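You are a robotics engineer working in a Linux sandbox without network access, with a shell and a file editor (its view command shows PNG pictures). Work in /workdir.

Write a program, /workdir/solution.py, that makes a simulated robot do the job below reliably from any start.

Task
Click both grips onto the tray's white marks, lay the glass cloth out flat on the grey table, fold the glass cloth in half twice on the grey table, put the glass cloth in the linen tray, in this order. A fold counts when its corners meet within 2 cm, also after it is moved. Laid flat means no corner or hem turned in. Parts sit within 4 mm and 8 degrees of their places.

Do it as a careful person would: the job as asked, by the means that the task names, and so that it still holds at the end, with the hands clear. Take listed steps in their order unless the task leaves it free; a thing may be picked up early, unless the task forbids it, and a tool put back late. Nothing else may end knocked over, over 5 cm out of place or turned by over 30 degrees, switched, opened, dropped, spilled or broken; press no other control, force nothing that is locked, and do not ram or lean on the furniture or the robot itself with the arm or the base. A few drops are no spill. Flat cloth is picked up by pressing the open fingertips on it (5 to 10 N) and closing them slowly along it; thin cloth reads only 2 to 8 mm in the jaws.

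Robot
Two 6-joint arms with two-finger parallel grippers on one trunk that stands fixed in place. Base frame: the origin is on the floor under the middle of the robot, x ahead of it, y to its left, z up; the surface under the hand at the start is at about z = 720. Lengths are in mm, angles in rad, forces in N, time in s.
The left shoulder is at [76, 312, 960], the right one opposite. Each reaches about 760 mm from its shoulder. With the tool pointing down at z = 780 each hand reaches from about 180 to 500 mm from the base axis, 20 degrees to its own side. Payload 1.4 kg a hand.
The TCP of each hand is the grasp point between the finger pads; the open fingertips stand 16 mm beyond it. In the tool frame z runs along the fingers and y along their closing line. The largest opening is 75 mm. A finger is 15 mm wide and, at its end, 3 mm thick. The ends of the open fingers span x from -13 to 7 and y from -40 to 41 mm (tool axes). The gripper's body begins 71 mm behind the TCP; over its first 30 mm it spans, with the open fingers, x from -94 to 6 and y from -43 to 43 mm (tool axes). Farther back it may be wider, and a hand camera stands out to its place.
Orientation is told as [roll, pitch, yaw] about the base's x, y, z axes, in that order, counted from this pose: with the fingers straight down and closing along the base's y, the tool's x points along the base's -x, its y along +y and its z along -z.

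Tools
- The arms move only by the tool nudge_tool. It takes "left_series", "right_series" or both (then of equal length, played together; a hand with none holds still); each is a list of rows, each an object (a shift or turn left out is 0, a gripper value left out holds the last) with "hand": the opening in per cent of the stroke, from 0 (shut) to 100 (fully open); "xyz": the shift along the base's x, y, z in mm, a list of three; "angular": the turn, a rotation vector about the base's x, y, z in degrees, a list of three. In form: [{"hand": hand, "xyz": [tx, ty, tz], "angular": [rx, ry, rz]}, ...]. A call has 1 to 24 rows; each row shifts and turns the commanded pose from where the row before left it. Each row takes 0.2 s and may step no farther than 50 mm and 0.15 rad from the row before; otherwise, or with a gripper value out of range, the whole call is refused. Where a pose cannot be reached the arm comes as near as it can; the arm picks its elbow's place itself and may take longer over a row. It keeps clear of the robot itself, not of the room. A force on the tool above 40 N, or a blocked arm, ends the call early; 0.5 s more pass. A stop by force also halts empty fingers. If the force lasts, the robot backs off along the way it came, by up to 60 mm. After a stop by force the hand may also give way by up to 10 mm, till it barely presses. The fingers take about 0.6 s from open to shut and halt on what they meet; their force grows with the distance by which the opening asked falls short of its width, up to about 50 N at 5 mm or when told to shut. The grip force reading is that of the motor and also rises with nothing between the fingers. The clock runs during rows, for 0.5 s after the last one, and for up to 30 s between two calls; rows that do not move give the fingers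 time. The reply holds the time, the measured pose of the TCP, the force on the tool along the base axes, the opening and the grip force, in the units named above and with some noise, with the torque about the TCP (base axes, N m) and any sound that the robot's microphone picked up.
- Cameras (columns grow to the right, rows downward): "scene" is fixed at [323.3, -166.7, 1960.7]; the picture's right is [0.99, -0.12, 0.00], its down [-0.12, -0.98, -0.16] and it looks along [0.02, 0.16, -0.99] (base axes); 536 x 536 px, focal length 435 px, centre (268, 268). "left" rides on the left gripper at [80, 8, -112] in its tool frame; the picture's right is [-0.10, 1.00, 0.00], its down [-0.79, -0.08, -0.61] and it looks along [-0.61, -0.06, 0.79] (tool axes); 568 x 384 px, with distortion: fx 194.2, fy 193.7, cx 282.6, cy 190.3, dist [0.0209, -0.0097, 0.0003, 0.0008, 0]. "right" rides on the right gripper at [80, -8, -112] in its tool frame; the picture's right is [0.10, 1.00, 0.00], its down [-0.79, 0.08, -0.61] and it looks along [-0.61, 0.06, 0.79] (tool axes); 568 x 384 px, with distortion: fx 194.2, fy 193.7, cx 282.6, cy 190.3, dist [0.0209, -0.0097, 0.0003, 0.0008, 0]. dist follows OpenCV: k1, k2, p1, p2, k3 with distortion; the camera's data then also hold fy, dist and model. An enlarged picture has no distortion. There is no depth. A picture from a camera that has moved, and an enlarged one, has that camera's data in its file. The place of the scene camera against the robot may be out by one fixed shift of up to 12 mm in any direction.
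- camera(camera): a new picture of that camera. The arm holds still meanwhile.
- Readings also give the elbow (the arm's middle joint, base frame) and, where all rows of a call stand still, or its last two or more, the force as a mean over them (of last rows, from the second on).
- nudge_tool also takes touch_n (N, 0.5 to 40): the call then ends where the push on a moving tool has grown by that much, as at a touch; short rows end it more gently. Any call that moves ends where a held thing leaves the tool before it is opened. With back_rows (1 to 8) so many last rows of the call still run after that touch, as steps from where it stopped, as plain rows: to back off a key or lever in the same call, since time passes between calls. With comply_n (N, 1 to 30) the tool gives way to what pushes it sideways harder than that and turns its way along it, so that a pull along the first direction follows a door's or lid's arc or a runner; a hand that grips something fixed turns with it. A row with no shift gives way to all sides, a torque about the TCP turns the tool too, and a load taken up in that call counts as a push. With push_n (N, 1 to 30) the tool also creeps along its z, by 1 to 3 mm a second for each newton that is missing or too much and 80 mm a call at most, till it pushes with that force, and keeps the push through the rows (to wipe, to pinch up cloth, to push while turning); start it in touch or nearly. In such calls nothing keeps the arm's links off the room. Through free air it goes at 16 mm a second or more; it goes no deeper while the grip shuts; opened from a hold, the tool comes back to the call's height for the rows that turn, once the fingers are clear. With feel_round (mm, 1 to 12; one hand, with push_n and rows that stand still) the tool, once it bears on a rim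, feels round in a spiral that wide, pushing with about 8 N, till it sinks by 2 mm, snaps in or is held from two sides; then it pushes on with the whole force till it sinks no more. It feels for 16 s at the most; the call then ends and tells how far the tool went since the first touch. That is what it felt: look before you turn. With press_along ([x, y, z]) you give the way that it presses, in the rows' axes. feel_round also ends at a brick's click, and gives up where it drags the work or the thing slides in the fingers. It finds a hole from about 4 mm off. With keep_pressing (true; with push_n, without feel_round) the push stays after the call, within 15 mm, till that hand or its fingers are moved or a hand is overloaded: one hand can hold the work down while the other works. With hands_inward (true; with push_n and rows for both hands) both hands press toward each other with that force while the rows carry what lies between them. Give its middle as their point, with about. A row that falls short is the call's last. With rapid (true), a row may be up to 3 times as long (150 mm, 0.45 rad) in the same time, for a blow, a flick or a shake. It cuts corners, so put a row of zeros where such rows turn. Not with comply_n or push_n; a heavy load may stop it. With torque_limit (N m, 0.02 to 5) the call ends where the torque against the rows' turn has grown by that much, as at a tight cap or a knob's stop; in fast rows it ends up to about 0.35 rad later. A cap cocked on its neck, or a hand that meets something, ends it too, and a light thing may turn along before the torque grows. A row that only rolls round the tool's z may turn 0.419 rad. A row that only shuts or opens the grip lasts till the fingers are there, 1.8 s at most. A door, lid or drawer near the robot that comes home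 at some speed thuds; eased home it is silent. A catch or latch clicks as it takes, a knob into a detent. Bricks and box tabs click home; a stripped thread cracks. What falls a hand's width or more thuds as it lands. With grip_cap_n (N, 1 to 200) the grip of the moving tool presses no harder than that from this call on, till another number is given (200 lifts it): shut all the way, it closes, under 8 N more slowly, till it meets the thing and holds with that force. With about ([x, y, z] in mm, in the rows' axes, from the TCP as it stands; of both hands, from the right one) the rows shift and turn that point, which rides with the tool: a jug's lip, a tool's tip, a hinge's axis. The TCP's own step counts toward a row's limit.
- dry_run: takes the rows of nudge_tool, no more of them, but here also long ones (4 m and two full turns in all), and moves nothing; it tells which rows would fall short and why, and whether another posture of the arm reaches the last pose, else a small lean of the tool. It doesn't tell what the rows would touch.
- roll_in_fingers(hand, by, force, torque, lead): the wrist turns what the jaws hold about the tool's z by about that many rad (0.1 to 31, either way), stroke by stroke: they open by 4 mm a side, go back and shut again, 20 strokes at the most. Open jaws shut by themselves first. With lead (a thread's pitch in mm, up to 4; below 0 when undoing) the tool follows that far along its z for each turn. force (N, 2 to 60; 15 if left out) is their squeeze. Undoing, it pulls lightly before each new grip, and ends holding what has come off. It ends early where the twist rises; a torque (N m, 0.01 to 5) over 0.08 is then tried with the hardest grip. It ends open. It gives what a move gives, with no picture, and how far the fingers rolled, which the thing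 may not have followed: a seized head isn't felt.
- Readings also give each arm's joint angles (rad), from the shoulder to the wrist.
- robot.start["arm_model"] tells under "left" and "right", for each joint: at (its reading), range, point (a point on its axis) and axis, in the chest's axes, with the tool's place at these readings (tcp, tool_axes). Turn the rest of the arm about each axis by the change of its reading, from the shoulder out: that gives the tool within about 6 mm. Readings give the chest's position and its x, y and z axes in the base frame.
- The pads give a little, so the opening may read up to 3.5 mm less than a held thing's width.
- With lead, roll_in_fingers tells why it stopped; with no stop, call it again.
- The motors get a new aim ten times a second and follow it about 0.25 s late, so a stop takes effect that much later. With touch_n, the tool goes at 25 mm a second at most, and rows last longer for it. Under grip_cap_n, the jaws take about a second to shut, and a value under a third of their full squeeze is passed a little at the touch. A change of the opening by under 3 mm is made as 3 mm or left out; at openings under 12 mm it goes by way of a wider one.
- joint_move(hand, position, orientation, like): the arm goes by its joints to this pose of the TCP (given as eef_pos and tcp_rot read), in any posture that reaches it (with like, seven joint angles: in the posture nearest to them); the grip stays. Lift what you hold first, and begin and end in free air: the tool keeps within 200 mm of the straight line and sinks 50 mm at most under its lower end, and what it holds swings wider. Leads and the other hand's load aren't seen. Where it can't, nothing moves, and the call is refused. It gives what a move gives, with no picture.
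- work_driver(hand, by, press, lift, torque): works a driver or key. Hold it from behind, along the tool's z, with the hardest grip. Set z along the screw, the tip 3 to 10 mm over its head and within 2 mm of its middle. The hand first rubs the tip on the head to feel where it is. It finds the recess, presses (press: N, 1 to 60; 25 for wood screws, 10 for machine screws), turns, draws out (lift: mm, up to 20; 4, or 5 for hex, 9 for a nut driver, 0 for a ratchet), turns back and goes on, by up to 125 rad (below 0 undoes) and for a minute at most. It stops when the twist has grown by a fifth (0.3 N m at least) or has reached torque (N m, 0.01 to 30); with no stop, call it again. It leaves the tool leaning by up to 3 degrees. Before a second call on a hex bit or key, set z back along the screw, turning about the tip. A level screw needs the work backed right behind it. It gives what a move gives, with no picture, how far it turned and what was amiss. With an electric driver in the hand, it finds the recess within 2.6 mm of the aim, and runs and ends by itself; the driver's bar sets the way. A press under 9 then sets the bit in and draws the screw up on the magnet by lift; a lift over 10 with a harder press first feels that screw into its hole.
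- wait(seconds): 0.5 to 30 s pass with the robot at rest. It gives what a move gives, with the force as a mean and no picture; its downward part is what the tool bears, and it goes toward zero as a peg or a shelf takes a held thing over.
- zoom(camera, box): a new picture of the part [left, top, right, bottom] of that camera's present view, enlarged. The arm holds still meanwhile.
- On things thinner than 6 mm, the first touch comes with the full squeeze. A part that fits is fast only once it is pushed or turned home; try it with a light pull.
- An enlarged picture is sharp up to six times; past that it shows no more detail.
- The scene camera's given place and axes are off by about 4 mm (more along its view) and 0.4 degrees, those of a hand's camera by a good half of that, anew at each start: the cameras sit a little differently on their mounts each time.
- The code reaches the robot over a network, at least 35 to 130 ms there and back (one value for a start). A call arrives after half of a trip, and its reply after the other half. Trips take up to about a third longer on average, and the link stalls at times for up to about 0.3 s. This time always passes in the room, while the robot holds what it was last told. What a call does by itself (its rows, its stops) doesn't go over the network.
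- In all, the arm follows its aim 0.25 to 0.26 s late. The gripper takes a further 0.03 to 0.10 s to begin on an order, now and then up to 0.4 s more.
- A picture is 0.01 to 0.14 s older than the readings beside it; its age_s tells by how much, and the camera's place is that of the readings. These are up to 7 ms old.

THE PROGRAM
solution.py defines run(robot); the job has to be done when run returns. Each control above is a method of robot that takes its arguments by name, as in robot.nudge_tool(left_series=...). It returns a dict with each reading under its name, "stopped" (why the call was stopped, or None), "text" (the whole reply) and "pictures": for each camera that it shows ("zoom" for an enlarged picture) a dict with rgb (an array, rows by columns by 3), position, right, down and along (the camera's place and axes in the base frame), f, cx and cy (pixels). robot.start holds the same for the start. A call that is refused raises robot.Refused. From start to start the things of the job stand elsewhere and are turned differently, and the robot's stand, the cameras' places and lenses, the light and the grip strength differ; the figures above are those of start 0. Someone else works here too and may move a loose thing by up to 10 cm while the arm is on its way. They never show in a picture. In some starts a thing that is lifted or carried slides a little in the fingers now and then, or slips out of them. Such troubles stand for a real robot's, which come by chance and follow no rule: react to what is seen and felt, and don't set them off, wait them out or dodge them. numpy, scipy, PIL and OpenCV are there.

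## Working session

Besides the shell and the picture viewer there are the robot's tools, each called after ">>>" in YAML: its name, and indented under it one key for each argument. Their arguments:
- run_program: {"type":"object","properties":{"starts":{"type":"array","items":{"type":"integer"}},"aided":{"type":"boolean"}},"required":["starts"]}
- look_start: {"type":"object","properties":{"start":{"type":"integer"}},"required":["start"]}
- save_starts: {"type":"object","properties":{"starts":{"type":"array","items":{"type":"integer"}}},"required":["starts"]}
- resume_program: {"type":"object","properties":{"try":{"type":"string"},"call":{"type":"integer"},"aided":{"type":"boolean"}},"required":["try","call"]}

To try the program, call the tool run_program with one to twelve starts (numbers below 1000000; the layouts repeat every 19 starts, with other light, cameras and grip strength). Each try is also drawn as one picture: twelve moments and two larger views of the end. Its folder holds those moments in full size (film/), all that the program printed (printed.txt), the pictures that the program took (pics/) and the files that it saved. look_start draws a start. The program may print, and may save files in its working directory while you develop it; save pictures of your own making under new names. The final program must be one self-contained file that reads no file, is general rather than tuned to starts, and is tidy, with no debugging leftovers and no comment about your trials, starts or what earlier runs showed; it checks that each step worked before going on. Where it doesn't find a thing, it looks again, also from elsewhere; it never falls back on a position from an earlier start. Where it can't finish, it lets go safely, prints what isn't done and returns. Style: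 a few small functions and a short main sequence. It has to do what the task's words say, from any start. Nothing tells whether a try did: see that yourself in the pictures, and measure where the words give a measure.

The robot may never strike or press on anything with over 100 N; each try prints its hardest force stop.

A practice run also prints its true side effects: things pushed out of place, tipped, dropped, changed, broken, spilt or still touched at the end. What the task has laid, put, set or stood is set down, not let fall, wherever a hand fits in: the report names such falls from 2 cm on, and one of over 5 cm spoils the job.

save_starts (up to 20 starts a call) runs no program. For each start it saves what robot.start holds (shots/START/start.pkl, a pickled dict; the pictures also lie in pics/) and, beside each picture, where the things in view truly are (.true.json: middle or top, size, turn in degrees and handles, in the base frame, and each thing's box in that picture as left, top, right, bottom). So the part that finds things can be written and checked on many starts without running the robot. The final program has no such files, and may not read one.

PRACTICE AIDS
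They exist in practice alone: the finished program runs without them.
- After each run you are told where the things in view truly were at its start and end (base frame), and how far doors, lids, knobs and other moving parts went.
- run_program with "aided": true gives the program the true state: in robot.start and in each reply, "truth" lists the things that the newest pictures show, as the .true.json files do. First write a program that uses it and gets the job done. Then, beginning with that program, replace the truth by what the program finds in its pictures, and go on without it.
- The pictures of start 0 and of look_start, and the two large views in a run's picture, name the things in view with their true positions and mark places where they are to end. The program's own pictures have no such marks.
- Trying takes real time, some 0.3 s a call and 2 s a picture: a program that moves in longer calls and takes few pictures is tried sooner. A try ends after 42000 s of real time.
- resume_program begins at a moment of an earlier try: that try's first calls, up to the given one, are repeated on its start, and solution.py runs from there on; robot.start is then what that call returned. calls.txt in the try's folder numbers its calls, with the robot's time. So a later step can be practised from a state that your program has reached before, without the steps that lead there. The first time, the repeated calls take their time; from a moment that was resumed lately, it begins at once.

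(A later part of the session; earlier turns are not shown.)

View /tmp/m.png

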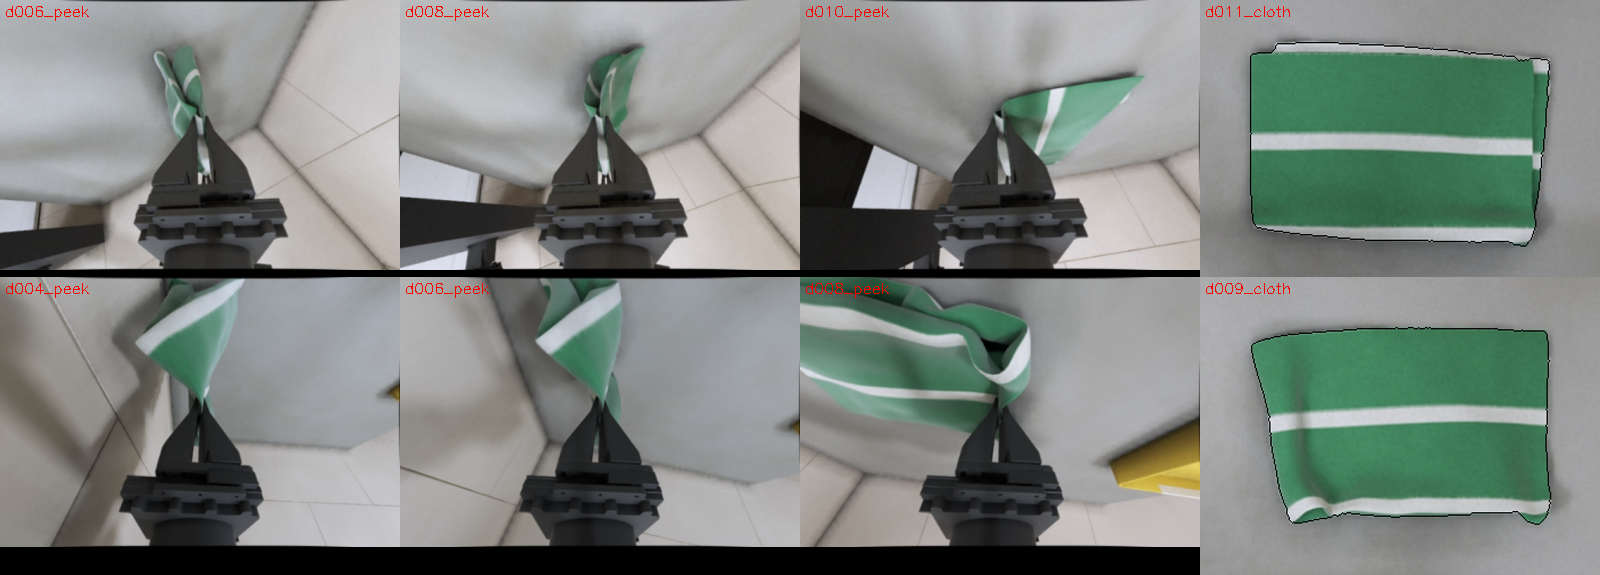

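```bash
cd /workdir; wc -l src/* dev/*
```

```text
    58 src/0_dev.py
   307 src/1_core.py
   124 src/2_vision.py
   245 src/3_tray.py
   134 src/4_see.py
   204 src/5_cloth.py
    46 dev/_v.py
   107 dev/act.py
    16 dev/c1.py
    12 dev/c2.py
    17 dev/c3.py
    17 dev/c4.py
    23 dev/c5.py
    20 dev/c6.py
    11 dev/c7.py
    25 dev/e1.py
    37 dev/e2.py
    38 dev/e3.py
    15 dev/e4.py
    20 dev/e5.py
    35 dev/e6.py
    21 dev/f1.py
    55 dev/fitcal.py
    58 dev/fitcal2.py
    59 dev/g1.py
     9 dev/g2.py
    12 dev/k1.py
    20 dev/k2.py
    13 dev/k3.py
    34 dev/k4.py
    26 dev/k5.py
     3 dev/k6.py
    19 dev/kin.py
   151 dev/lib.py
    35 dev/p1.py
    28 dev/p2.py
    13 dev/p3.py
    17 dev/s1.py
    24 dev/s2.py
    38 dev/s3.py
    34 dev/s4.py
    22 dev/t1.py
    20 dev/t2.py
    24 dev/t3.py
    10 dev/v1.py
    20 dev/v2.py
   117 dev/vis.py
    35 dev/x1.py
    20 dev/x2.py
    44 dev/x3.py
    20 dev/x4.py
    44 dev/x5.py
  2556 total
```

```bash
cd /workdir; cat src/0_dev.py src/1_core.py
```

```text
# DEV-BEGIN
import pickle, time, builtins
LOG = open("log.txt", "a", buffering=1) if __name__ != "__main__" else None
def print(*a, **k):
    builtins.print(*a, **k, file=LOG)
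def notes(reply):
    extra = [l for l in reply["text"].split("\n") if not l.startswith(("t:", "left_", "right_", "chest", "left joints allow", "right joints allow", "stops so far"))]
    if extra: print("   note:", reply["t"], [e[:150] for e in extra])

COUNT = [0]
def save(name, image):
    COUNT[0] += 1
    cv2.imwrite(f"d{COUNT[0]:03d}_{name}.png", np.clip(image[:, :, ::-1], 0, 255).astype(np.uint8))

def show_fit(rig, hand, view, points, change, after, fitted, seen, before):
    e = rig.error(hand, rig.joints(hand)); sd = np.sqrt(np.diag(after))
    print(f"   locate#{COUNT[0] + 1}", hand, "chg", change[:3], np.degrees(change[3:]), "err", e[:3], np.degrees(e[3:]), "sd", sd[:3], np.degrees(sd[3:]), "fit", fitted, "/", seen, "chi", round(change @ np.linalg.solve(before, change), 1))
    im = view.image.copy()
    for q in view.pixels(points)[::3]:
        if 0 <= q[0] < im.shape[1] - 1 and 0 <= q[1] < im.shape[0] - 1: im[int(q[1] + 0.5), int(q[0] + 0.5)] = (255, 0, 0)
    save("loc_" + hand, im)

def show(rig, tag, hands=HANDS):
    for h in hands:
        print(f"{tag} t={rig.now['t']} {h}", rig.pose(h).pos, "lag", rig.read(h).pos - rig.aim[h].pos, np.degrees(turn_between(rig.aim[h].rot, rig.read(h).rot)), "F", np.array(rig.now[h + "_contact_force"]), "w", rig.width(h))

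def true_things(rig, name):
    return [x for x in (getattr(rig, "truth", None) or []) if x["name"] == name]

def true_corners(rig):
    for t in true_things(rig, "glass cloth"):
        c = np.array(t["own_corners"])
        print("   TRUE cloth", c.astype(int).tolist(), t["lies_open"], t["top_z"], "01,12,23,30,02,13:", np.array([norm(c[i] - c[j]) for i, j in ((0, 1), (1, 2), (2, 3), (3, 0), (0, 2), (1, 3))]), {k: v for k, v in t.items() if k not in ("name", "centre", "corners", "own_corners", "top_z", "lies_open")})
        return c

def dump(rig):
    print("STATE", rig.now["t"], repr(dict(state=rig.calibration.state.round(5).tolist())))

def true_grips(rig, tag=""):
    trays = [t for t in true_things(rig, "linen tray") if "centre" in t]
    for g in true_things(rig, "tray grip"):
        if trays and (not tag or g["centre"][2] > 740):
            t = trays[0]; d = np.array(g["centre"]) - t["centre"]
            print("   TRUE grip", tag, "in tray", np.array([d @ heading(t["yaw"] + 90), d @ heading(t["yaw"] + 180)]), g["foot_top_z"], "yaw", wrap(g["yaw"] - t["yaw"], 180), "tilt", g["tilt"], "tray", t["centre"][:2], t["yaw"] + 90)
# DEV-END

# DEV-BEGIN
def restore(rig, state):
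    rig.calibration.state = np.array(state); rig.calibration.spread *= 0.15
S17 = [-3e-05, -0.00263, 0.00853, -0.06736, -0.00308, 0.07092, -0.0169, 0.00509, -0.02083, -0.02843, 0.01307, 0.01047, -3.3957, -8.29311, -0.1647]
# DEV-END
# DEV-BEGIN
def peek(rig, hand="left"):
    v = rig.glance(hand); c = true_things(rig, "glass cloth")
    print("   peek", np.array(c[0]["own_corners"]).astype(int).tolist() if c else None)
    save("peek", v.image)
# DEV-END
"""Click two grips onto a tray, spread a glass cloth, fold it twice and lay it in the tray.

All places are in the frame of the scene camera's picture. The hand cameras are matched against what
that picture shows, and a running estimate of the arms' joint errors turns such places into commands.
"""
import copy
from collections import namedtuple
from contextlib import suppress
from itertools import product

import cv2
import numpy as np
from scipy import ndimage
from scipy.spatial import cKDTree
from scipy.spatial.transform import Rotation

np.set_printoptions(precision=1, suppress=True, linewidth=170)  # DEV
HANDS = ("left", "right")
UP = np.array([0.0, 0.0, 1.0])
TOOL_DOWN = np.diag([-1.0, 1.0, -1.0])
TABLE = 720.0
TIP = 16.5  # from the TCP down to where the fingertips touch
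STROKE = 75.0
TRUNK = 238.0  # how far ahead an upright wrist has to stay to clear the robot
JOINT_STIFFNESS = np.array([70.0, 70.0, 70.0, 8.7, 8.7, 8.7])  # N m per rad

Pose = namedtuple("Pose", "pos rot")
norm = np.linalg.norm


class Trouble(Exception):
    """A step did not go as planned."""


# ---------------------------------------------------------------- geometry

def unit(vector):
    return np.asarray(vector, float) / (norm(vector) + 1e-12)


def turn(rotation_vector):
    return cv2.Rodrigues(np.asarray(rotation_vector, float))[0]


def turn_between(start, end):
    return Rotation.from_matrix(end @ start.T).as_rotvec()


def heading(degrees):
    return np.array([np.cos(np.radians(degrees)), np.sin(np.radians(degrees)), 0.0])


def bearing(vector):
    return np.degrees(np.arctan2(vector[1], vector[0]))


def wrap(degrees, period=360.0):
    return (degrees + period / 2) % period - period / 2


def at(place, z):
    return np.array([place[0], place[1], z], float)


def raised(pose, height):
    return Pose(pose.pos + height * UP, pose.rot)


def facing(degrees, lean=0.0):
    """The tool with its camera behind it and its fingers leaning toward a bearing; it closes across that."""
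    return turn(np.radians(degrees) * UP) @ turn([0.0, -np.radians(lean), 0.0]) @ TOOL_DOWN


# ---------------------------------------------------------------- the robot

class Arm:
    """Kinematics of one arm."""

    def __init__(self, model, chest):
        self.real = [i for i, axis in enumerate(model["axis"]) if norm(axis) > 0.5]
        self.home = np.array(model["at"])[self.real]
        self.low, self.high = np.array(model["range"])[self.real].T
        self.points = np.array(model["point"])[self.real] + chest
        self.axes = np.array([unit(model["axis"][i]) for i in self.real])
        self.tool = Pose(np.array(model["tcp"]) + chest, np.array(model["tool_axes"]).T)

    def forward(self, joints):
        """The tool's pose, and its shift and turn per rad of each joint."""
        rot, shift, points, axes = np.eye(3), np.zeros(3), [], []
        for axis, point, angle in zip(self.axes, self.points, joints - self.home):
            points.append(rot @ point + shift)
            axes.append(rot @ axis)
            step = turn(axis * angle)
            shift, rot = shift + rot @ (point - step @ point), rot @ step
        pose = Pose(rot @ self.tool.pos + shift, rot @ self.tool.rot)
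        return pose, np.vstack([np.cross(axes, pose.pos - np.array(points)).T, np.array(axes).T])

    def solve(self, pose, margin=0.0):
        """The joint angles that come nearest to a pose, and whether they reach it."""
        low, high = self.low + margin * np.array([1, 1, 5, 1, 1, 1]), self.high - margin
        scale = np.repeat([1.0, 200.0], 3)
        joints = self.home.copy()
        for _ in range(25):
            now, slopes = self.forward(joints)
            miss, slopes = scale * np.r_[pose.pos - now.pos, turn_between(now.rot, pose.rot)], scale[:, None] * slopes
            if norm(miss) < 0.3:
                return joints, True
            step = np.linalg.solve(slopes.T @ slopes + 30 * np.eye(6), slopes.T @ miss)
            joints = np.clip(joints + step * min(1.0, 0.5 / np.abs(step).max()), low, high)
        return joints, False


class Calibration:
    """A Kalman filter for both arms' joint errors and the scene camera's shift."""

    FIRST = np.radians([0.7, 0.7, 1.0, 2.5, 2.0, 2.5])
    DRIFT = np.radians([0.25, 0.25, 0.35, 0.9, 0.6, 0.6])

    def __init__(self):
        self.state = np.zeros(15)
        self.spread = np.diag(np.r_[self.FIRST, self.FIRST, 9.0, 9.0, 1.5] ** 2)
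        self.posture = {}

    @staticmethod
    def effect(hand, slopes):
        blocks = [slopes * (hand == other) for other in HANDS]
        return np.hstack(blocks + [np.eye(6, 3)])

    def error(self, hand, slopes):
        return self.effect(hand, slopes) @ self.state

    def doubt(self, hand, joints, slopes):
        """The covariance of the error at a new posture."""
        share = min(1.0, 0.1 + norm(joints - self.posture.get(hand, joints)))
        self.posture[hand] = joints
        own = np.arange(6) + 6 * HANDS.index(hand)
        self.spread[own, own] += share * self.DRIFT ** 2
        effect = self.effect(hand, slopes)
        return effect @ self.spread @ effect.T

    def learn(self, hand, slopes, change, before, after):
        gain = self.spread @ self.effect(hand, slopes).T @ np.linalg.inv(before)
        self.state += gain @ change
        self.spread -= gain @ (before - after) @ gain.T


class Rig:
    """The robot with its commanded poses, its latest readings and its calibration."""

    def __init__(self, robot):
        self.robot, self.now = robot, robot.start
        if "left_eef_pos" not in self.now:  # DEV
            self.now = robot.wait(seconds=0.5)  # DEV
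        if "scene" not in robot.start["pictures"]:  # DEV
            robot.start["pictures"]["scene"] = robot.camera(camera="scene")["pictures"]["scene"]  # DEV
        self.scene = View(robot.start["pictures"]["scene"])
        self.arms = {h: Arm(robot.start["arm_model"][h], np.array(self.now["chest position"])) for h in HANDS}
        self.aim = {h: self.read(h) for h in HANDS}
        self.trim = {h: np.zeros(6) for h in HANDS}  # what the joints' sag and friction take from a command just now
        self.jolted = set()  # hands whose command is not known well since a stop
        self.clicks = 0
        self.calibration = Calibration()

    def read(self, hand):
        rot = Rotation.from_euler("xyz", self.now[hand + "_tcp_rot"]).as_matrix() @ TOOL_DOWN
        return Pose(np.array(self.now[hand + "_eef_pos"]), rot)

    def joints(self, hand):
        return np.array(self.now[hand + "_joint angles"])[self.arms[hand].real]

    def width(self, hand):
        return self.now[hand + "_grip_width"]

    def error(self, hand, joints):
        return self.calibration.error(hand, self.arms[hand].forward(joints)[1])

    def pose(self, hand):
        """Where the tool truly is, as far as is known."""
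        read, error = self.read(hand), self.error(hand, self.joints(hand))
        return Pose(read.pos + error[:3], turn(error[3:]) @ read.rot)

    def command(self, hand, pose, load=(0.0, 0.0, 0.0)):
        """The command that brings the tool truly to a pose, also where a load (N) acts on its fingertips."""
        arm = self.arms[hand]
        slopes = arm.forward(arm.solve(pose)[0])[1]
        torques = slopes.T @ np.r_[load, np.cross(-TIP * UP, load)] / 1000
        change = self.trim[hand] - self.calibration.error(hand, slopes) - slopes @ (torques / JOINT_STIFFNESS)
        return Pose(pose.pos + change[:3], turn(change[3:]) @ pose.rot)

    def reaches(self, hand, pose, load=(0.0, 0.0, 0.0)):
        goal = self.command(hand, pose, load)
        overhang = 42 * max(0.0, -goal.rot[0, 0]) + 105 * min(goal.rot[0, 2], 0.55)
        return goal.pos[0] - overhang > TRUNK and self.arms[hand].solve(goal, 0.08)[1]

    def play(self, rows, **options):
        """Send rows; a stop, a slip or a row that falls short is trouble."""
        for first in range(0, len(next(iter(rows.values()))), 24):
            self.now = self.robot.nudge_tool(**{h + "_series": r[first:first + 24] for h, r in rows.items()}, **options)
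            notes(self.now)  # DEV
            self.clicks += any(line.startswith("heard") and ("snap" in line or "click" in line) for line in self.now["text"].splitlines())
            if self.now["stopped"] or "out of reach" in self.now["text"]:
                self.aim.update({h: self.read(h) for h in rows})
                self.jolted.update(rows)
                raise Trouble(self.now["stopped"] or "a place is out of reach")

    def steer(self, paths, step=30.0, **options):
        """Play paths of commanded poses, at most step mm a row."""
        rows = {h: [] for h in paths}
        for goals in zip(*paths.values()):
            legs = {h: (goal.pos - self.aim[h].pos, turn_between(self.aim[h].rot, goal.rot)) for h, goal in zip(paths, goals)}
            count = int(max(max(norm(shift) / step, norm(spin) / min(0.14, 0.006 * step)) for shift, spin in legs.values())) + 1
            for hand, (shift, spin) in legs.items():
                rows[hand] += [{"xyz": (shift / count).tolist(), "angular": np.degrees(spin / count).tolist()}] * count
            self.aim.update(zip(paths, goals))
        self.play(rows, **options)

    def move(self, paths, step=30.0, load=(0.0, 0.0, 0.0), **options):
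        """Move hands together through true poses: one pose or a list of them for each."""
        paths = {h: [path] if isinstance(path, Pose) else path for h, path in paths.items()}
        self.steer({h: [self.command(h, pose, load) for pose in path] for h, path in paths.items()}, step, **options)

    def travel(self, goals):
        """Move hands through free air the way that their joints turn, rising or sinking evenly."""
        paths = {}
        for hand, goal in goals.items():
            arm, start = self.arms[hand], self.pose(hand)
            self.trim[hand] = np.zeros(6)
            if hand in self.jolted:
                self.jolted.remove(hand)
                self.aim[hand] = self.read(hand)
            first, last = arm.solve(start)[0], arm.solve(goal)[0]
            between = {share: arm.forward(first + share * (last - first))[0] for share in (0.25, 0.5, 0.75)}
            paths[hand] = [Pose(at(pose.pos, start.pos[2] + share * (goal.pos - start.pos)[2]), pose.rot) for share, pose in between.items()] + [goal]
        self.move(paths, step=48)

    def settle(self, goals, within=1.0, tries=4):
        """Go to poses in free air and work off what the soft joints fall short of them."""
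        self.move(goals, step=15)
        for _ in range(tries):
            misses = {h: np.r_[goal.pos - self.pose(h).pos, turn_between(self.pose(h).rot, goal.rot)] for h, goal in goals.items()}
            if all(norm(miss[:3]) < within and norm(miss[3:]) < 0.009 * within for miss in misses.values()):
                return
            for hand, miss in misses.items():
                self.trim[hand] += 0.9 * miss
            self.move(goals)

    def press(self, goals, force):
        """Bear down on what the tools rest on at these poses, without skidding."""
        self.move(goals, step=7, load=force * UP)

    def unload(self, hands):
        """Take the push off the tools, so that they cannot spring forward."""
        with suppress(Trouble):
            self.steer({h: [raised(self.read(h), 2)] for h in hands}, step=20)

    def jaws(self, hands, *openings, **options):
        self.play({h: [{"hand": 100 * mm / STROKE} for mm in openings] for h in hands}, **options)

    def look(self, centre, half):
        """An enlarged scene picture of a square on the table."""
        corners = self.scene.pixels([at(centre, TABLE) + 1.2 * half * heading(angle) for angle in range(0, 360, 30)])
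        size = self.scene.image.shape[0]
        span = int(min(np.ptp(corners, axis=0).max(), size))
        left, top = np.clip(corners.mean(0) - span / 2, 0, size - span).astype(int).tolist()
        reply = self.robot.zoom(camera="scene", box=[left, top, left + span, top + span])
        self.truth = reply.get("truth")  # DEV
        return View(reply["pictures"]["zoom"])

    def glance(self, hand):
        """A picture of a hand's camera, placed where that camera truly is."""
        reply = self.robot.camera(camera=hand)
        self.truth = reply.get("truth")  # DEV
        return View(reply["pictures"][hand]).moved(self.read(hand).pos, self.error(hand, self.joints(hand)))

    def locate(self, hand, outline, colour, blur=1.0):
        """Correct the calibration by matching a hand's picture to a known outline; gives the corrected picture."""
        view, pose, joints = self.glance(hand), self.pose(hand), self.joints(hand)
        places, normals = borders(colour(view.image))
        clear = clear_of_fingers(view, pose, self.width(hand), places)
        slopes = self.arms[hand].forward(joints)[1]
        before = self.calibration.doubt(hand, joints, slopes)
        points, tangents = outline(view)
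        change, after, fitted = align(places[clear], normals[clear], lambda change: drawn(view.moved(pose.pos, change), points, tangents), before, blur)
        show_fit(self, hand, view.moved(pose.pos, change), points, change, after, fitted, clear.sum(), before)  # DEV
        if fitted < 60 or change @ np.linalg.solve(before, change) > 45:
            raise Trouble("the hand camera does not see things where they were")
        self.calibration.learn(hand, slopes, change, before, after)
        return view.moved(pose.pos, change)



PARKED = {"left": Pose(np.array([170.0, 520.0, 960.0]), facing(30)), "right": Pose(np.array([130.0, -80.0, 1010.0]), facing(75, 25))}


def park(rig, hands=HANDS):
    """Take hands up and out of the scene camera's way."""
    poses = {h: rig.pose(h) for h in hands}
    with suppress(Trouble):
        rig.move({h: Pose(at(pose.pos, max(pose.pos[2], 830)), pose.rot) for h, pose in poses.items()}, step=40)
    rig.travel({h: PARKED[h] for h in hands})


def let_go(rig, hands):
    rig.unload(hands)
    with suppress(Trouble):
        rig.jaws(hands, max(34, *(rig.width(h) for h in hands)))
    park(rig, hands)
```

```bash
cd /workdir; cat src/4_see.py src/5_cloth.py
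```

```text
# ---------------------------------------------------------------- seeing the cloth

CLOTH_LEVEL = TABLE + 2
LONG, SHORT = 492.0, 338.0
STRIPE, PERIOD = 14.0, 84.5  # white stripes run along the long side, the first one on its very edge

Corner = namedtuple("Corner", "score place inward hand hemmed")
Corner.__doc__ = "A corner that lies open. Looking inward along its short edge, it is on the side of that hand."


def side_of(hand):
    return 1 if hand == "left" else -1


def box_means(image, step):
    """A function that gives, for each cell, the mean over a box at given distances (mm) from it."""
    pad = int(100 / step)
    sums = cv2.integral(np.pad(image.astype(np.float32), pad, mode="edge"))

    def mean(rows, cols):
        (top, bottom), (left, right) = (sorted(round(mm / step) + pad for mm in span) for span in (rows, cols))
        part = lambda row, col: sums[row:row + image.shape[0], col:col + image.shape[1]]
        return (part(bottom, right) - part(top, right) - part(bottom, left) + part(top, left)) / ((bottom - top) * (right - left))

    return mean


def find_corners(view, centre, half, bearings, step=2.0):
    """Corners of the cloth: a square green patch with bare table beyond it, told apart by the nearest stripe."""
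    found = []
    for inward in bearings:
        points = grid(at(centre, CLOTH_LEVEL), half, inward, step)
        green, light = box_means(view.sample(points, greenness) > 0, step), box_means(view.sample(points, lightness) + 1, step)
        for hand in HANDS:
            way = -side_of(hand) * np.array([1, 1])
            square = (green((0, 12), way * (0, 44)) + green((0, 16), way * (0, 10)) - 1 - green((-10, 0), way * (0, 44))
                      - 2 * green((-26, -10), way * (-10, 44)) - green((-10, 16), way * (-10, 0)))
            bare = np.maximum(light((-26, -18), way * (2, 42)), light((-12, -2), way * (-12, -4)))
            hem = light((-10, -4), way * (2, 42)) / bare - 1
            stripe = green((20, 58), way * (2, 30)) - green((72, 82), way * (2, 30))
            for hemmed, score in ((True, square - 5 * np.maximum(0.09 - hem, 0)), (False, square - 0.5 * (1 - stripe) - 5 * np.maximum(hem - 0.05, 0))):
                for cell in np.argwhere((score > 0.6) & (score == ndimage.maximum_filter(score, 9))):
                    place = points[tuple(cell)] - step / 2 * (heading(inward) + heading(inward + 90)) - hemmed * STRIPE * heading(inward)
                    found.append(Corner(score[tuple(cell)], place, wrap(inward), hand, hemmed))
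    best = []
    for corner in sorted(found, key=lambda corner: -corner.score):
        if all(norm(corner.place - other.place) > 30 for other in best):
            best.append(corner)
    return best


class Cloth:
    """The cloth as the scene camera shows it."""

    def __init__(self, rig, centre=(480, -130), half=(330, 440)):
        points = grid(at(centre, CLOTH_LEVEL), half, step=3)
        green = rig.look(centre, max(half)).sample(points, greenness) > 0
        green = biggest(ndimage.binary_dilation(ndimage.binary_opening(green), iterations=4)) & green
        if green.sum() < 500:
            raise Trouble("the cloth is not in sight")
        low, high = points[green].min(0), points[green].max(0)
        self.middle, self.half = (low + high) / 2, (high - low)[:2] / 2 + 45
        self.view = rig.look(self.middle, self.half.max())
        self.points = grid(self.middle, self.half)
        self.green = self.view.sample(self.points, greenness)
        self.mask = self.silhouette()
        save("cloth", (self.view.sample(self.points) * np.where(self.mask & ~ndimage.binary_erosion(self.mask), 0, 1)[..., None])[::-1, ::-1]); true_corners(rig)  # DEV

    def silhouette(self):
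        """Green, and what is next to it and lighter than the table."""
        green = biggest(ndimage.binary_dilation(self.green > 0, iterations=10)) & (self.green > 0)
        gap, colours = ndimage.distance_transform_edt(~green), self.view.sample(self.points)
        light = lightness(colours)
        table = (gap > 22) & (np.ptp(colours, axis=2) < 0.15 * light) & (light > 0.6 * np.median(light[gap > 22]))
        ground = ndimage.gaussian_filter(light * table, 20) / (ndimage.gaussian_filter(table * 1.0, 20) + 1e-6)
        mask = ndimage.binary_closing(green | (gap < 18) & (light > 1.07 * ground), iterations=3)
        return biggest(ndimage.binary_opening(ndimage.binary_fill_holes(mask), iterations=2))

    def outline(self, view):
        """The borders of the green, for a cloth that lies level."""
        places, normals = borders(self.green)
        points = self.points[0, 0] + np.c_[places[:, ::-1], np.zeros(len(places))]
        return points, np.c_[normals[:, 0], -normals[:, 1], np.zeros(len(places))]

    def corners(self):
        found = find_corners(self.view, self.middle, norm(self.half), range(0, 360, 6))
        print("   corners", [(round(float(k.score), 2), k.place[:2].astype(int).tolist(), int(k.inward), k.hand, k.hemmed) for k in found])  # DEV
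        return found

    def flat_corners(self):
        """The near and the far corner on each hand's side, if the cloth lies flat and square to the robot."""
        corners = self.corners()
        near, far = corner_pair(corners, 0), corner_pair(corners, 180)
        if near and far:
            ring = np.array([near["left"].place, near["right"].place, far["left"].place, far["right"].place])
            sides, diagonals = norm(ring - np.roll(ring, -1, 0), axis=1), norm(ring[:2] - ring[2:], axis=1)
            area = (self.green > 0).sum() / (LONG * (SHORT - 4 * STRIPE))
            print("   flat?", sides, diagonals, round(area, 3))  # DEV
            if np.abs(sides - [LONG, SHORT] * 2).max() < 22 and np.ptp(diagonals) < 35 and area > 0.93:
                return {"left": ring[[0, 3]], "right": ring[[1, 2]]}

    def middle_line(self, near, far):
        """The ends of the line that halves the stripes, judged where these lie smoothest."""
        points = grid((near + far) / 2, (SHORT / 2, LONG / 2 + 25), bearing(far - near))
        green = ndimage.binary_opening(self.view.sample(points, greenness) > 0, iterations=2)
        first, last = green.argmax(1), green.shape[1] - 1 - green[:, ::-1].argmax(1)
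        rows = np.nonzero(green.sum(1) > 0.9 * LONG)[0]
        lengths = (last - first)[rows]
        fit = np.polyfit(rows, (first + last)[rows] / 2, 1, w=1 / (1 + ((np.percentile(lengths, 80) - lengths) / 4) ** 2))
        print("   lengths", lengths[::25], "middles", ((first + last)[rows] / 2 - np.polyval(fit, rows))[::25], np.polyval(fit, [0, SHORT]) - (green.shape[1] - 1) / 2)  # DEV
        across = heading(bearing(far - near) + 90)
        return [end + (np.polyval(fit, row) - (green.shape[1] - 1) / 2) * across for end, row in ((near, 0), (far, SHORT))]

    def stripe_border(self, place, degrees):
        """Where a stripe begins, within 9 mm of a place along a bearing."""
        line = grid(place, (9, 6), degrees, 0.5)
        return line[np.argmin(np.abs(self.view.sample(line, greenness).mean(1) - 0.03))].mean(0)

    def box(self):
        """The middle, the sides (long one first) and the bearing of the smallest rectangle round the green."""
        centre, size, angle = cv2.minAreaRect(self.points[ndimage.binary_opening(self.green > 0, iterations=2)][:, :2].astype(np.float32))
        return at(centre, CLOTH_LEVEL), sorted(size)[::-1], wrap(angle + 90 * (size[0] < size[1]), 180)


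def corner_pair(corners, degrees):
    """The corners of a long edge for both hands, where the cloth lies beyond that edge toward a bearing."""
    turned = [corner for corner in corners if abs(wrap(corner.inward - degrees)) < 50]
    for first in turned:
        for second in turned:
            apart = (first.place - second.place) @ heading(degrees + 90) * side_of(first.hand)
            if first.score > 0.8 and first.hand != second.hand and first.hemmed == second.hemmed and apart > 150:
                return {first.hand: first, second.hand: second}


# ---------------------------------------------------------------- handling the cloth

TOUCH = TABLE + TIP  # the TCP's height when the fingertips stand on the table
PINCH = 34.0  # the opening with which a pinch begins
WIDE = 72.0  # the opening that gathers several layers
INSET = (23.0, 11.0)  # from a corner to its pinch: along the long edge, and inward
NEAR_EDGE = 315.0  # where the spread cloth is to begin, clear of the trunk


def sight_tray(rig, tray):
    """Learn both arms' errors from the tray, in postures like those for the cloth."""
    for hand in HANDS:
        for across, z, degrees, lean in ((-190, 880, 40, 25), (-170, 830, 15, 30)):
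            place = tray.point(-110, across, z)
            rig.travel({hand: Pose(np.r_[max(place[0], 335), place[1:]], facing(degrees, lean))})
            rig.locate(hand, tray.outline, yellowness)
        park(rig, [hand])


def leaning(rig, hand, place, degrees, leans=(20, 27, 34, 41, 47, 10, 0, -10)):
    """The tool at a place with the first lean that reaches it."""
    for lean in leans:
        pose = Pose(place, facing(degrees, lean))
        if rig.reaches(hand, pose) and rig.reaches(hand, pose, 12 * UP) and rig.reaches(hand, raised(pose, 90)):
            return pose
    raise Trouble("a place on the cloth is out of reach")


def gather(rig, goals, inward):
    """Shut the pressing fingers slowly; a hand with a way inward follows it, so that its inner finger stands still."""
    opening = max(rig.width(h) for h in goals)
    for _ in range(6):
        with suppress(Trouble):  # a call may end as the cloth shifts under the fingers
            width = max(rig.width(h) for h in goals)
            rig.press({h: Pose(goal.pos + (opening - width) / 2 * inward[h], goal.rot) for h, goal in goals.items()}, 10)
            widths = np.r_[width, np.arange(width - 7, 11.5, -7), 0]
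            rig.aim.update({h: Pose(rig.aim[h].pos + width / 2 * inward[h], rig.aim[h].rot) for h in goals})
            return rig.play({h: [{"hand": 100 * after / STROKE, "xyz": ((before - after) / 2 * inward[h]).tolist()} for before, after in zip(widths, widths[1:])] for h in goals})
    raise Trouble("the fingers would not shut")


def pinch(rig, goals, inward=dict.fromkeys(HANDS, np.zeros(3))):
    """Press the open fingertips on the cloth, gather it between them and lift it a little; gives where they shut."""
    ends = {h: Pose(goal.pos + rig.width(h) / 2 * inward[h], goal.rot) for h, goal in goals.items()}
    rig.settle({h: raised(goal, 9) for h, goal in goals.items()}, within=1.1)
    rig.move({h: raised(goal, 1) for h, goal in goals.items()}, step=8)
    before = {h: rig.pose(h) for h in goals}  # DEV
    gather(rig, goals, inward)
    for h in goals: print("   pinch", h, "off", before[h].pos - goals[h].pos, rig.pose(h).pos - ends[h].pos, "tilt", np.degrees([before[h].rot[2, 1], rig.pose(h).rot[2, 1]]), "F", rig.now[h + "_contact_force"][2], "w", rig.width(h))  # DEV
    rig.move({h: [end, raised(end, 25)] for h, end in ends.items()}, step=15)
    print("   widths", [rig.width(h) for h in goals])  # DEV
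    if min(rig.width(h) for h in goals) < 0.8:
        raise Trouble("a pinch did not take")
    return ends


def corner_pose(rig, hand, corner):
    place = corner.place - side_of(corner.hand) * INSET[0] * heading(corner.inward + 90) + INSET[1] * heading(corner.inward)
    return leaning(rig, hand, at(place, TOUCH), corner.inward)


def pinch_corners(rig, corners):
    """Pinch a corner with each of the given hands, after a close look at it."""
    rig.jaws(list(corners), PINCH)
    above = {h: corner_pose(rig, h, corner) for h, corner in corners.items()}
    rig.travel({h: raised(pose, 90) for h, pose in above.items()})
    rig.move({h: raised(pose, 60) for h, pose in above.items()})
    goals = {}
    for hand, corner in corners.items():
        view = rig.glance(hand)
        seen = find_corners(view, corner.place, 90, corner.inward + np.arange(-12, 13, 3), step=1.0)
        print("   close", hand, [(round(float(k.score), 2), (k.place - corner.place)[:2].round(1).tolist(), int(k.inward), k.hand, k.hemmed) for k in seen])  # DEV
        seen = [other for other in seen if other[3:] == corner[3:] and norm(other.place - corner.place) < 30]
        if not seen:
            raise Trouble("the corner is no longer there")
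        goals[hand] = corner_pose(rig, hand, seen[0])
    pinch(rig, goals)


def release(rig, goals, outward, sweep=21):
    """Open the fingers just over the table, away from the cloth's middle, so that the pinched pleat falls flat."""
    rig.move({h: raised(goal, 5) for h, goal in goals.items()}, step=10)
    rows = {h: [{"hand": 100 * opening / STROKE, "xyz": (7 * outward[h]).tolist()} for opening in (14, 28, 42)] + [{}] for h in goals}
    rig.aim.update({h: Pose(rig.aim[h].pos + 21 * outward[h], rig.aim[h].rot) for h in goals})
    rig.play(rows)
    rig.move({h: [Pose(goal.pos + sweep * outward[h] + height * UP, goal.rot) for height in (6, 45)] for h, goal in goals.items()}, step=15)
    park(rig, list(goals))


def draw_out(rig, hand, corner, target):
    """Draw a corner low over the table to another place."""
    pinch_corners(rig, {hand: corner})
    end = leaning(rig, hand, at(target, TOUCH), 0)
    rig.move({hand: raised(end, 12)}, step=20)
    release(rig, {hand: end}, {hand: side_of(corner.hand) * heading(90)})


def through(*stages):
    return {h: [stage[h] for stage in stages] for h in stages[0]}


def tighten(rig, stage, span, most):
    """Draw the hands apart till the cloth holds them back; gives the span that keeps it just taut."""
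    for span in np.arange(span + 12, most, 12):
        rig.move(stage(span), step=10)
        reached = (rig.pose("left").pos - rig.pose("right").pos)[1]
        if span - reached > 14:
            break
    print("   span", span, round(reached, 1))  # DEV
    return reached + 5


def hang_and_lay(rig, corners, middle):
    """Lift the cloth by two corners till it hangs free, and draw it down over the table."""
    pinch_corners(rig, corners)

    def both(x, z, lean, span):
        return {h: Pose(np.array([x, middle + side_of(h) * span / 2, z]), facing(0, lean)) for h in HANDS}

    high, end, span = TOUCH + SHORT, NEAR_EDGE + INSET[1], LONG - 2 * INSET[0] - PINCH - 30
    far = next(x for x in range(int(end + SHORT + 60), 400, -10) if all(rig.reaches(h, pose) for h, pose in both(x + 8, high, 82, span).items()))
    rig.move(through(both(430, TOUCH + 170, 45, span - 20), both(540, high, 68, span), both(far, high, 82, span)), step=25)
    span = tighten(rig, lambda span: both(far, high, 82, span), span, LONG - 20)
    show(rig, f"hung {far}")  # DEV
    rig.move(through(both(end + 40, TOUCH + 25, 28, span), both(end, TOUCH + 8, 15, span)), step=20)
    release(rig, both(end, TOUCH, 15, span), {h: side_of(h) * heading(90) for h in HANDS})


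def line_pose(rig, hand, end, inward, degrees):
    """The pinch at one end of a line, as near to that end as the arm gets."""
    for inset in (14, 22, 30, 38):
        with suppress(Trouble):
            return leaning(rig, hand, at(end + inset * inward, TOUCH), degrees)
    raise Trouble("the cloth's middle is out of reach")


def pinch_flat(rig, cloth, goals, opening, *inward):
    """Pinch a cloth that lies level, after matching the hands' pictures to it."""
    rig.jaws(list(goals), opening)
    rig.travel({h: holding(rig, h, goal.pos + 120 * UP, goal.rot) for h, goal in goals.items()})
    for hand in goals:
        rig.locate(hand, cloth.outline, greenness)
    rig.move({h: raised(goal, 50) for h, goal in goals.items()})
    for hand in goals:
        rig.locate(hand, cloth.outline, greenness)
    return pinch(rig, goals, *inward)


def holding(rig, hand, place, rot, way=heading(180), tilt=0):
    """A pose like a given one with the wrist tilted along a way, and tilted or leant more as the reach needs."""
    for more, lean in sorted(product(range(0, 46, 7), range(-24, 46, 5)), key=lambda change: 2 * change[0] ** 2 + change[1] ** 2):
        pose = Pose(place, turn(np.radians(tilt + more) * np.cross(UP, way)) @ rot @ turn([0.0, -np.radians(lean), 0.0]))
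        if rig.reaches(hand, pose):
            print("      holding", hand, place, tilt + more, lean)  # DEV
            return pose
    raise Trouble("a place for the cloth is out of reach")


def double_over(rig, goals, opening, half, target, way, tilts):
    """Lift the pinched middle line till both halves hang together, and draw them down along a way, up to a target."""
    line = goals["left"].pos - goals["right"].pos
    square = np.cross(UP, way) * np.sign(np.cross(UP, way) @ line)
    spin = turn(np.radians(wrap(bearing(square) - bearing(line))) * UP)
    depth = half - opening / 2

    def both(centre, height, stage):
        places = {h: at(centre + side_of(h) * (norm(line) + 4) / 2 * square, TOUCH + height) for h in HANDS}
        return {h: holding(rig, h, places[h], spin @ goals[h].rot, way, tilts[h][stage]) for h in HANDS}

    end = at(target, 0) - opening / 2 * way
    start = end - (depth + 30) * way
    rig.move(through(both(goals["right"].pos + line / 2, 0.6 * depth, 0), both(start + 15 * way, depth + 12, 0), both(start, depth + 12, 0)), step=20)
    show(rig, "hung"); peek(rig)  # DEV
    rig.move(through(both(end - 22 * way, 22, 1), both(end, 9, 1)), step=15)
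    peek(rig)  # DEV
    release(rig, both(end, 3, 1), dict.fromkeys(HANDS, way), 21 + (opening - PINCH) * 0.6)


def first_fold(rig, cloth, flat, tray_edge):
    """Fold across the stripes. The hands stand one behind the other, so the near one pinches first and leans aside."""
    near, far = cloth.middle_line(*(flat["left"] + flat["right"]) / 2)
    line, way = unit(far - near), heading(90)
    left, right = line_pose(rig, "left", near, line, bearing(line)), line_pose(rig, "right", far, -line, bearing(line))
    rig.travel({"right": Pose(np.array([540.0, -410.0, 870.0]), facing(0, 25))})
    pinch_flat(rig, cloth, {"left": left}, PINCH)
    left = Pose(left.pos, facing(bearing(line), 14))
    rig.move({"left": holding(rig, "left", left.pos + 12 * UP, left.rot, way, 35)}, step=15)
    pinch_flat(rig, cloth, {"right": right}, PINCH)
    double_over(rig, {"left": left, "right": right}, PINCH, LONG / 2, (470, min(tray_edge - 55, 60)), way, {"left": (52, 15), "right": (-26, 0)})


def second_fold(rig, cloth):
    """Fold along the stripes, at the near border of the third one."""
    centre, size, line = cloth.box()
    print("   box", centre, size, line)  # DEV
    goals = {}
    for hand in HANDS:
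        outward = side_of(hand) * heading(line + 90)
        end = cloth.stripe_border(centre - STRIPE / 2 * heading(line) + (size[1] / 2 - 25) * outward, line) + 25 * outward
        goals[hand] = line_pose(rig, hand, end, -outward, bearing(-outward))
    pinch_flat(rig, cloth, goals, WIDE)
    double_over(rig, goals, WIDE, SHORT / 2, (330, centre[1]), heading(180), dict.fromkeys(HANDS, (15, 5)))
```

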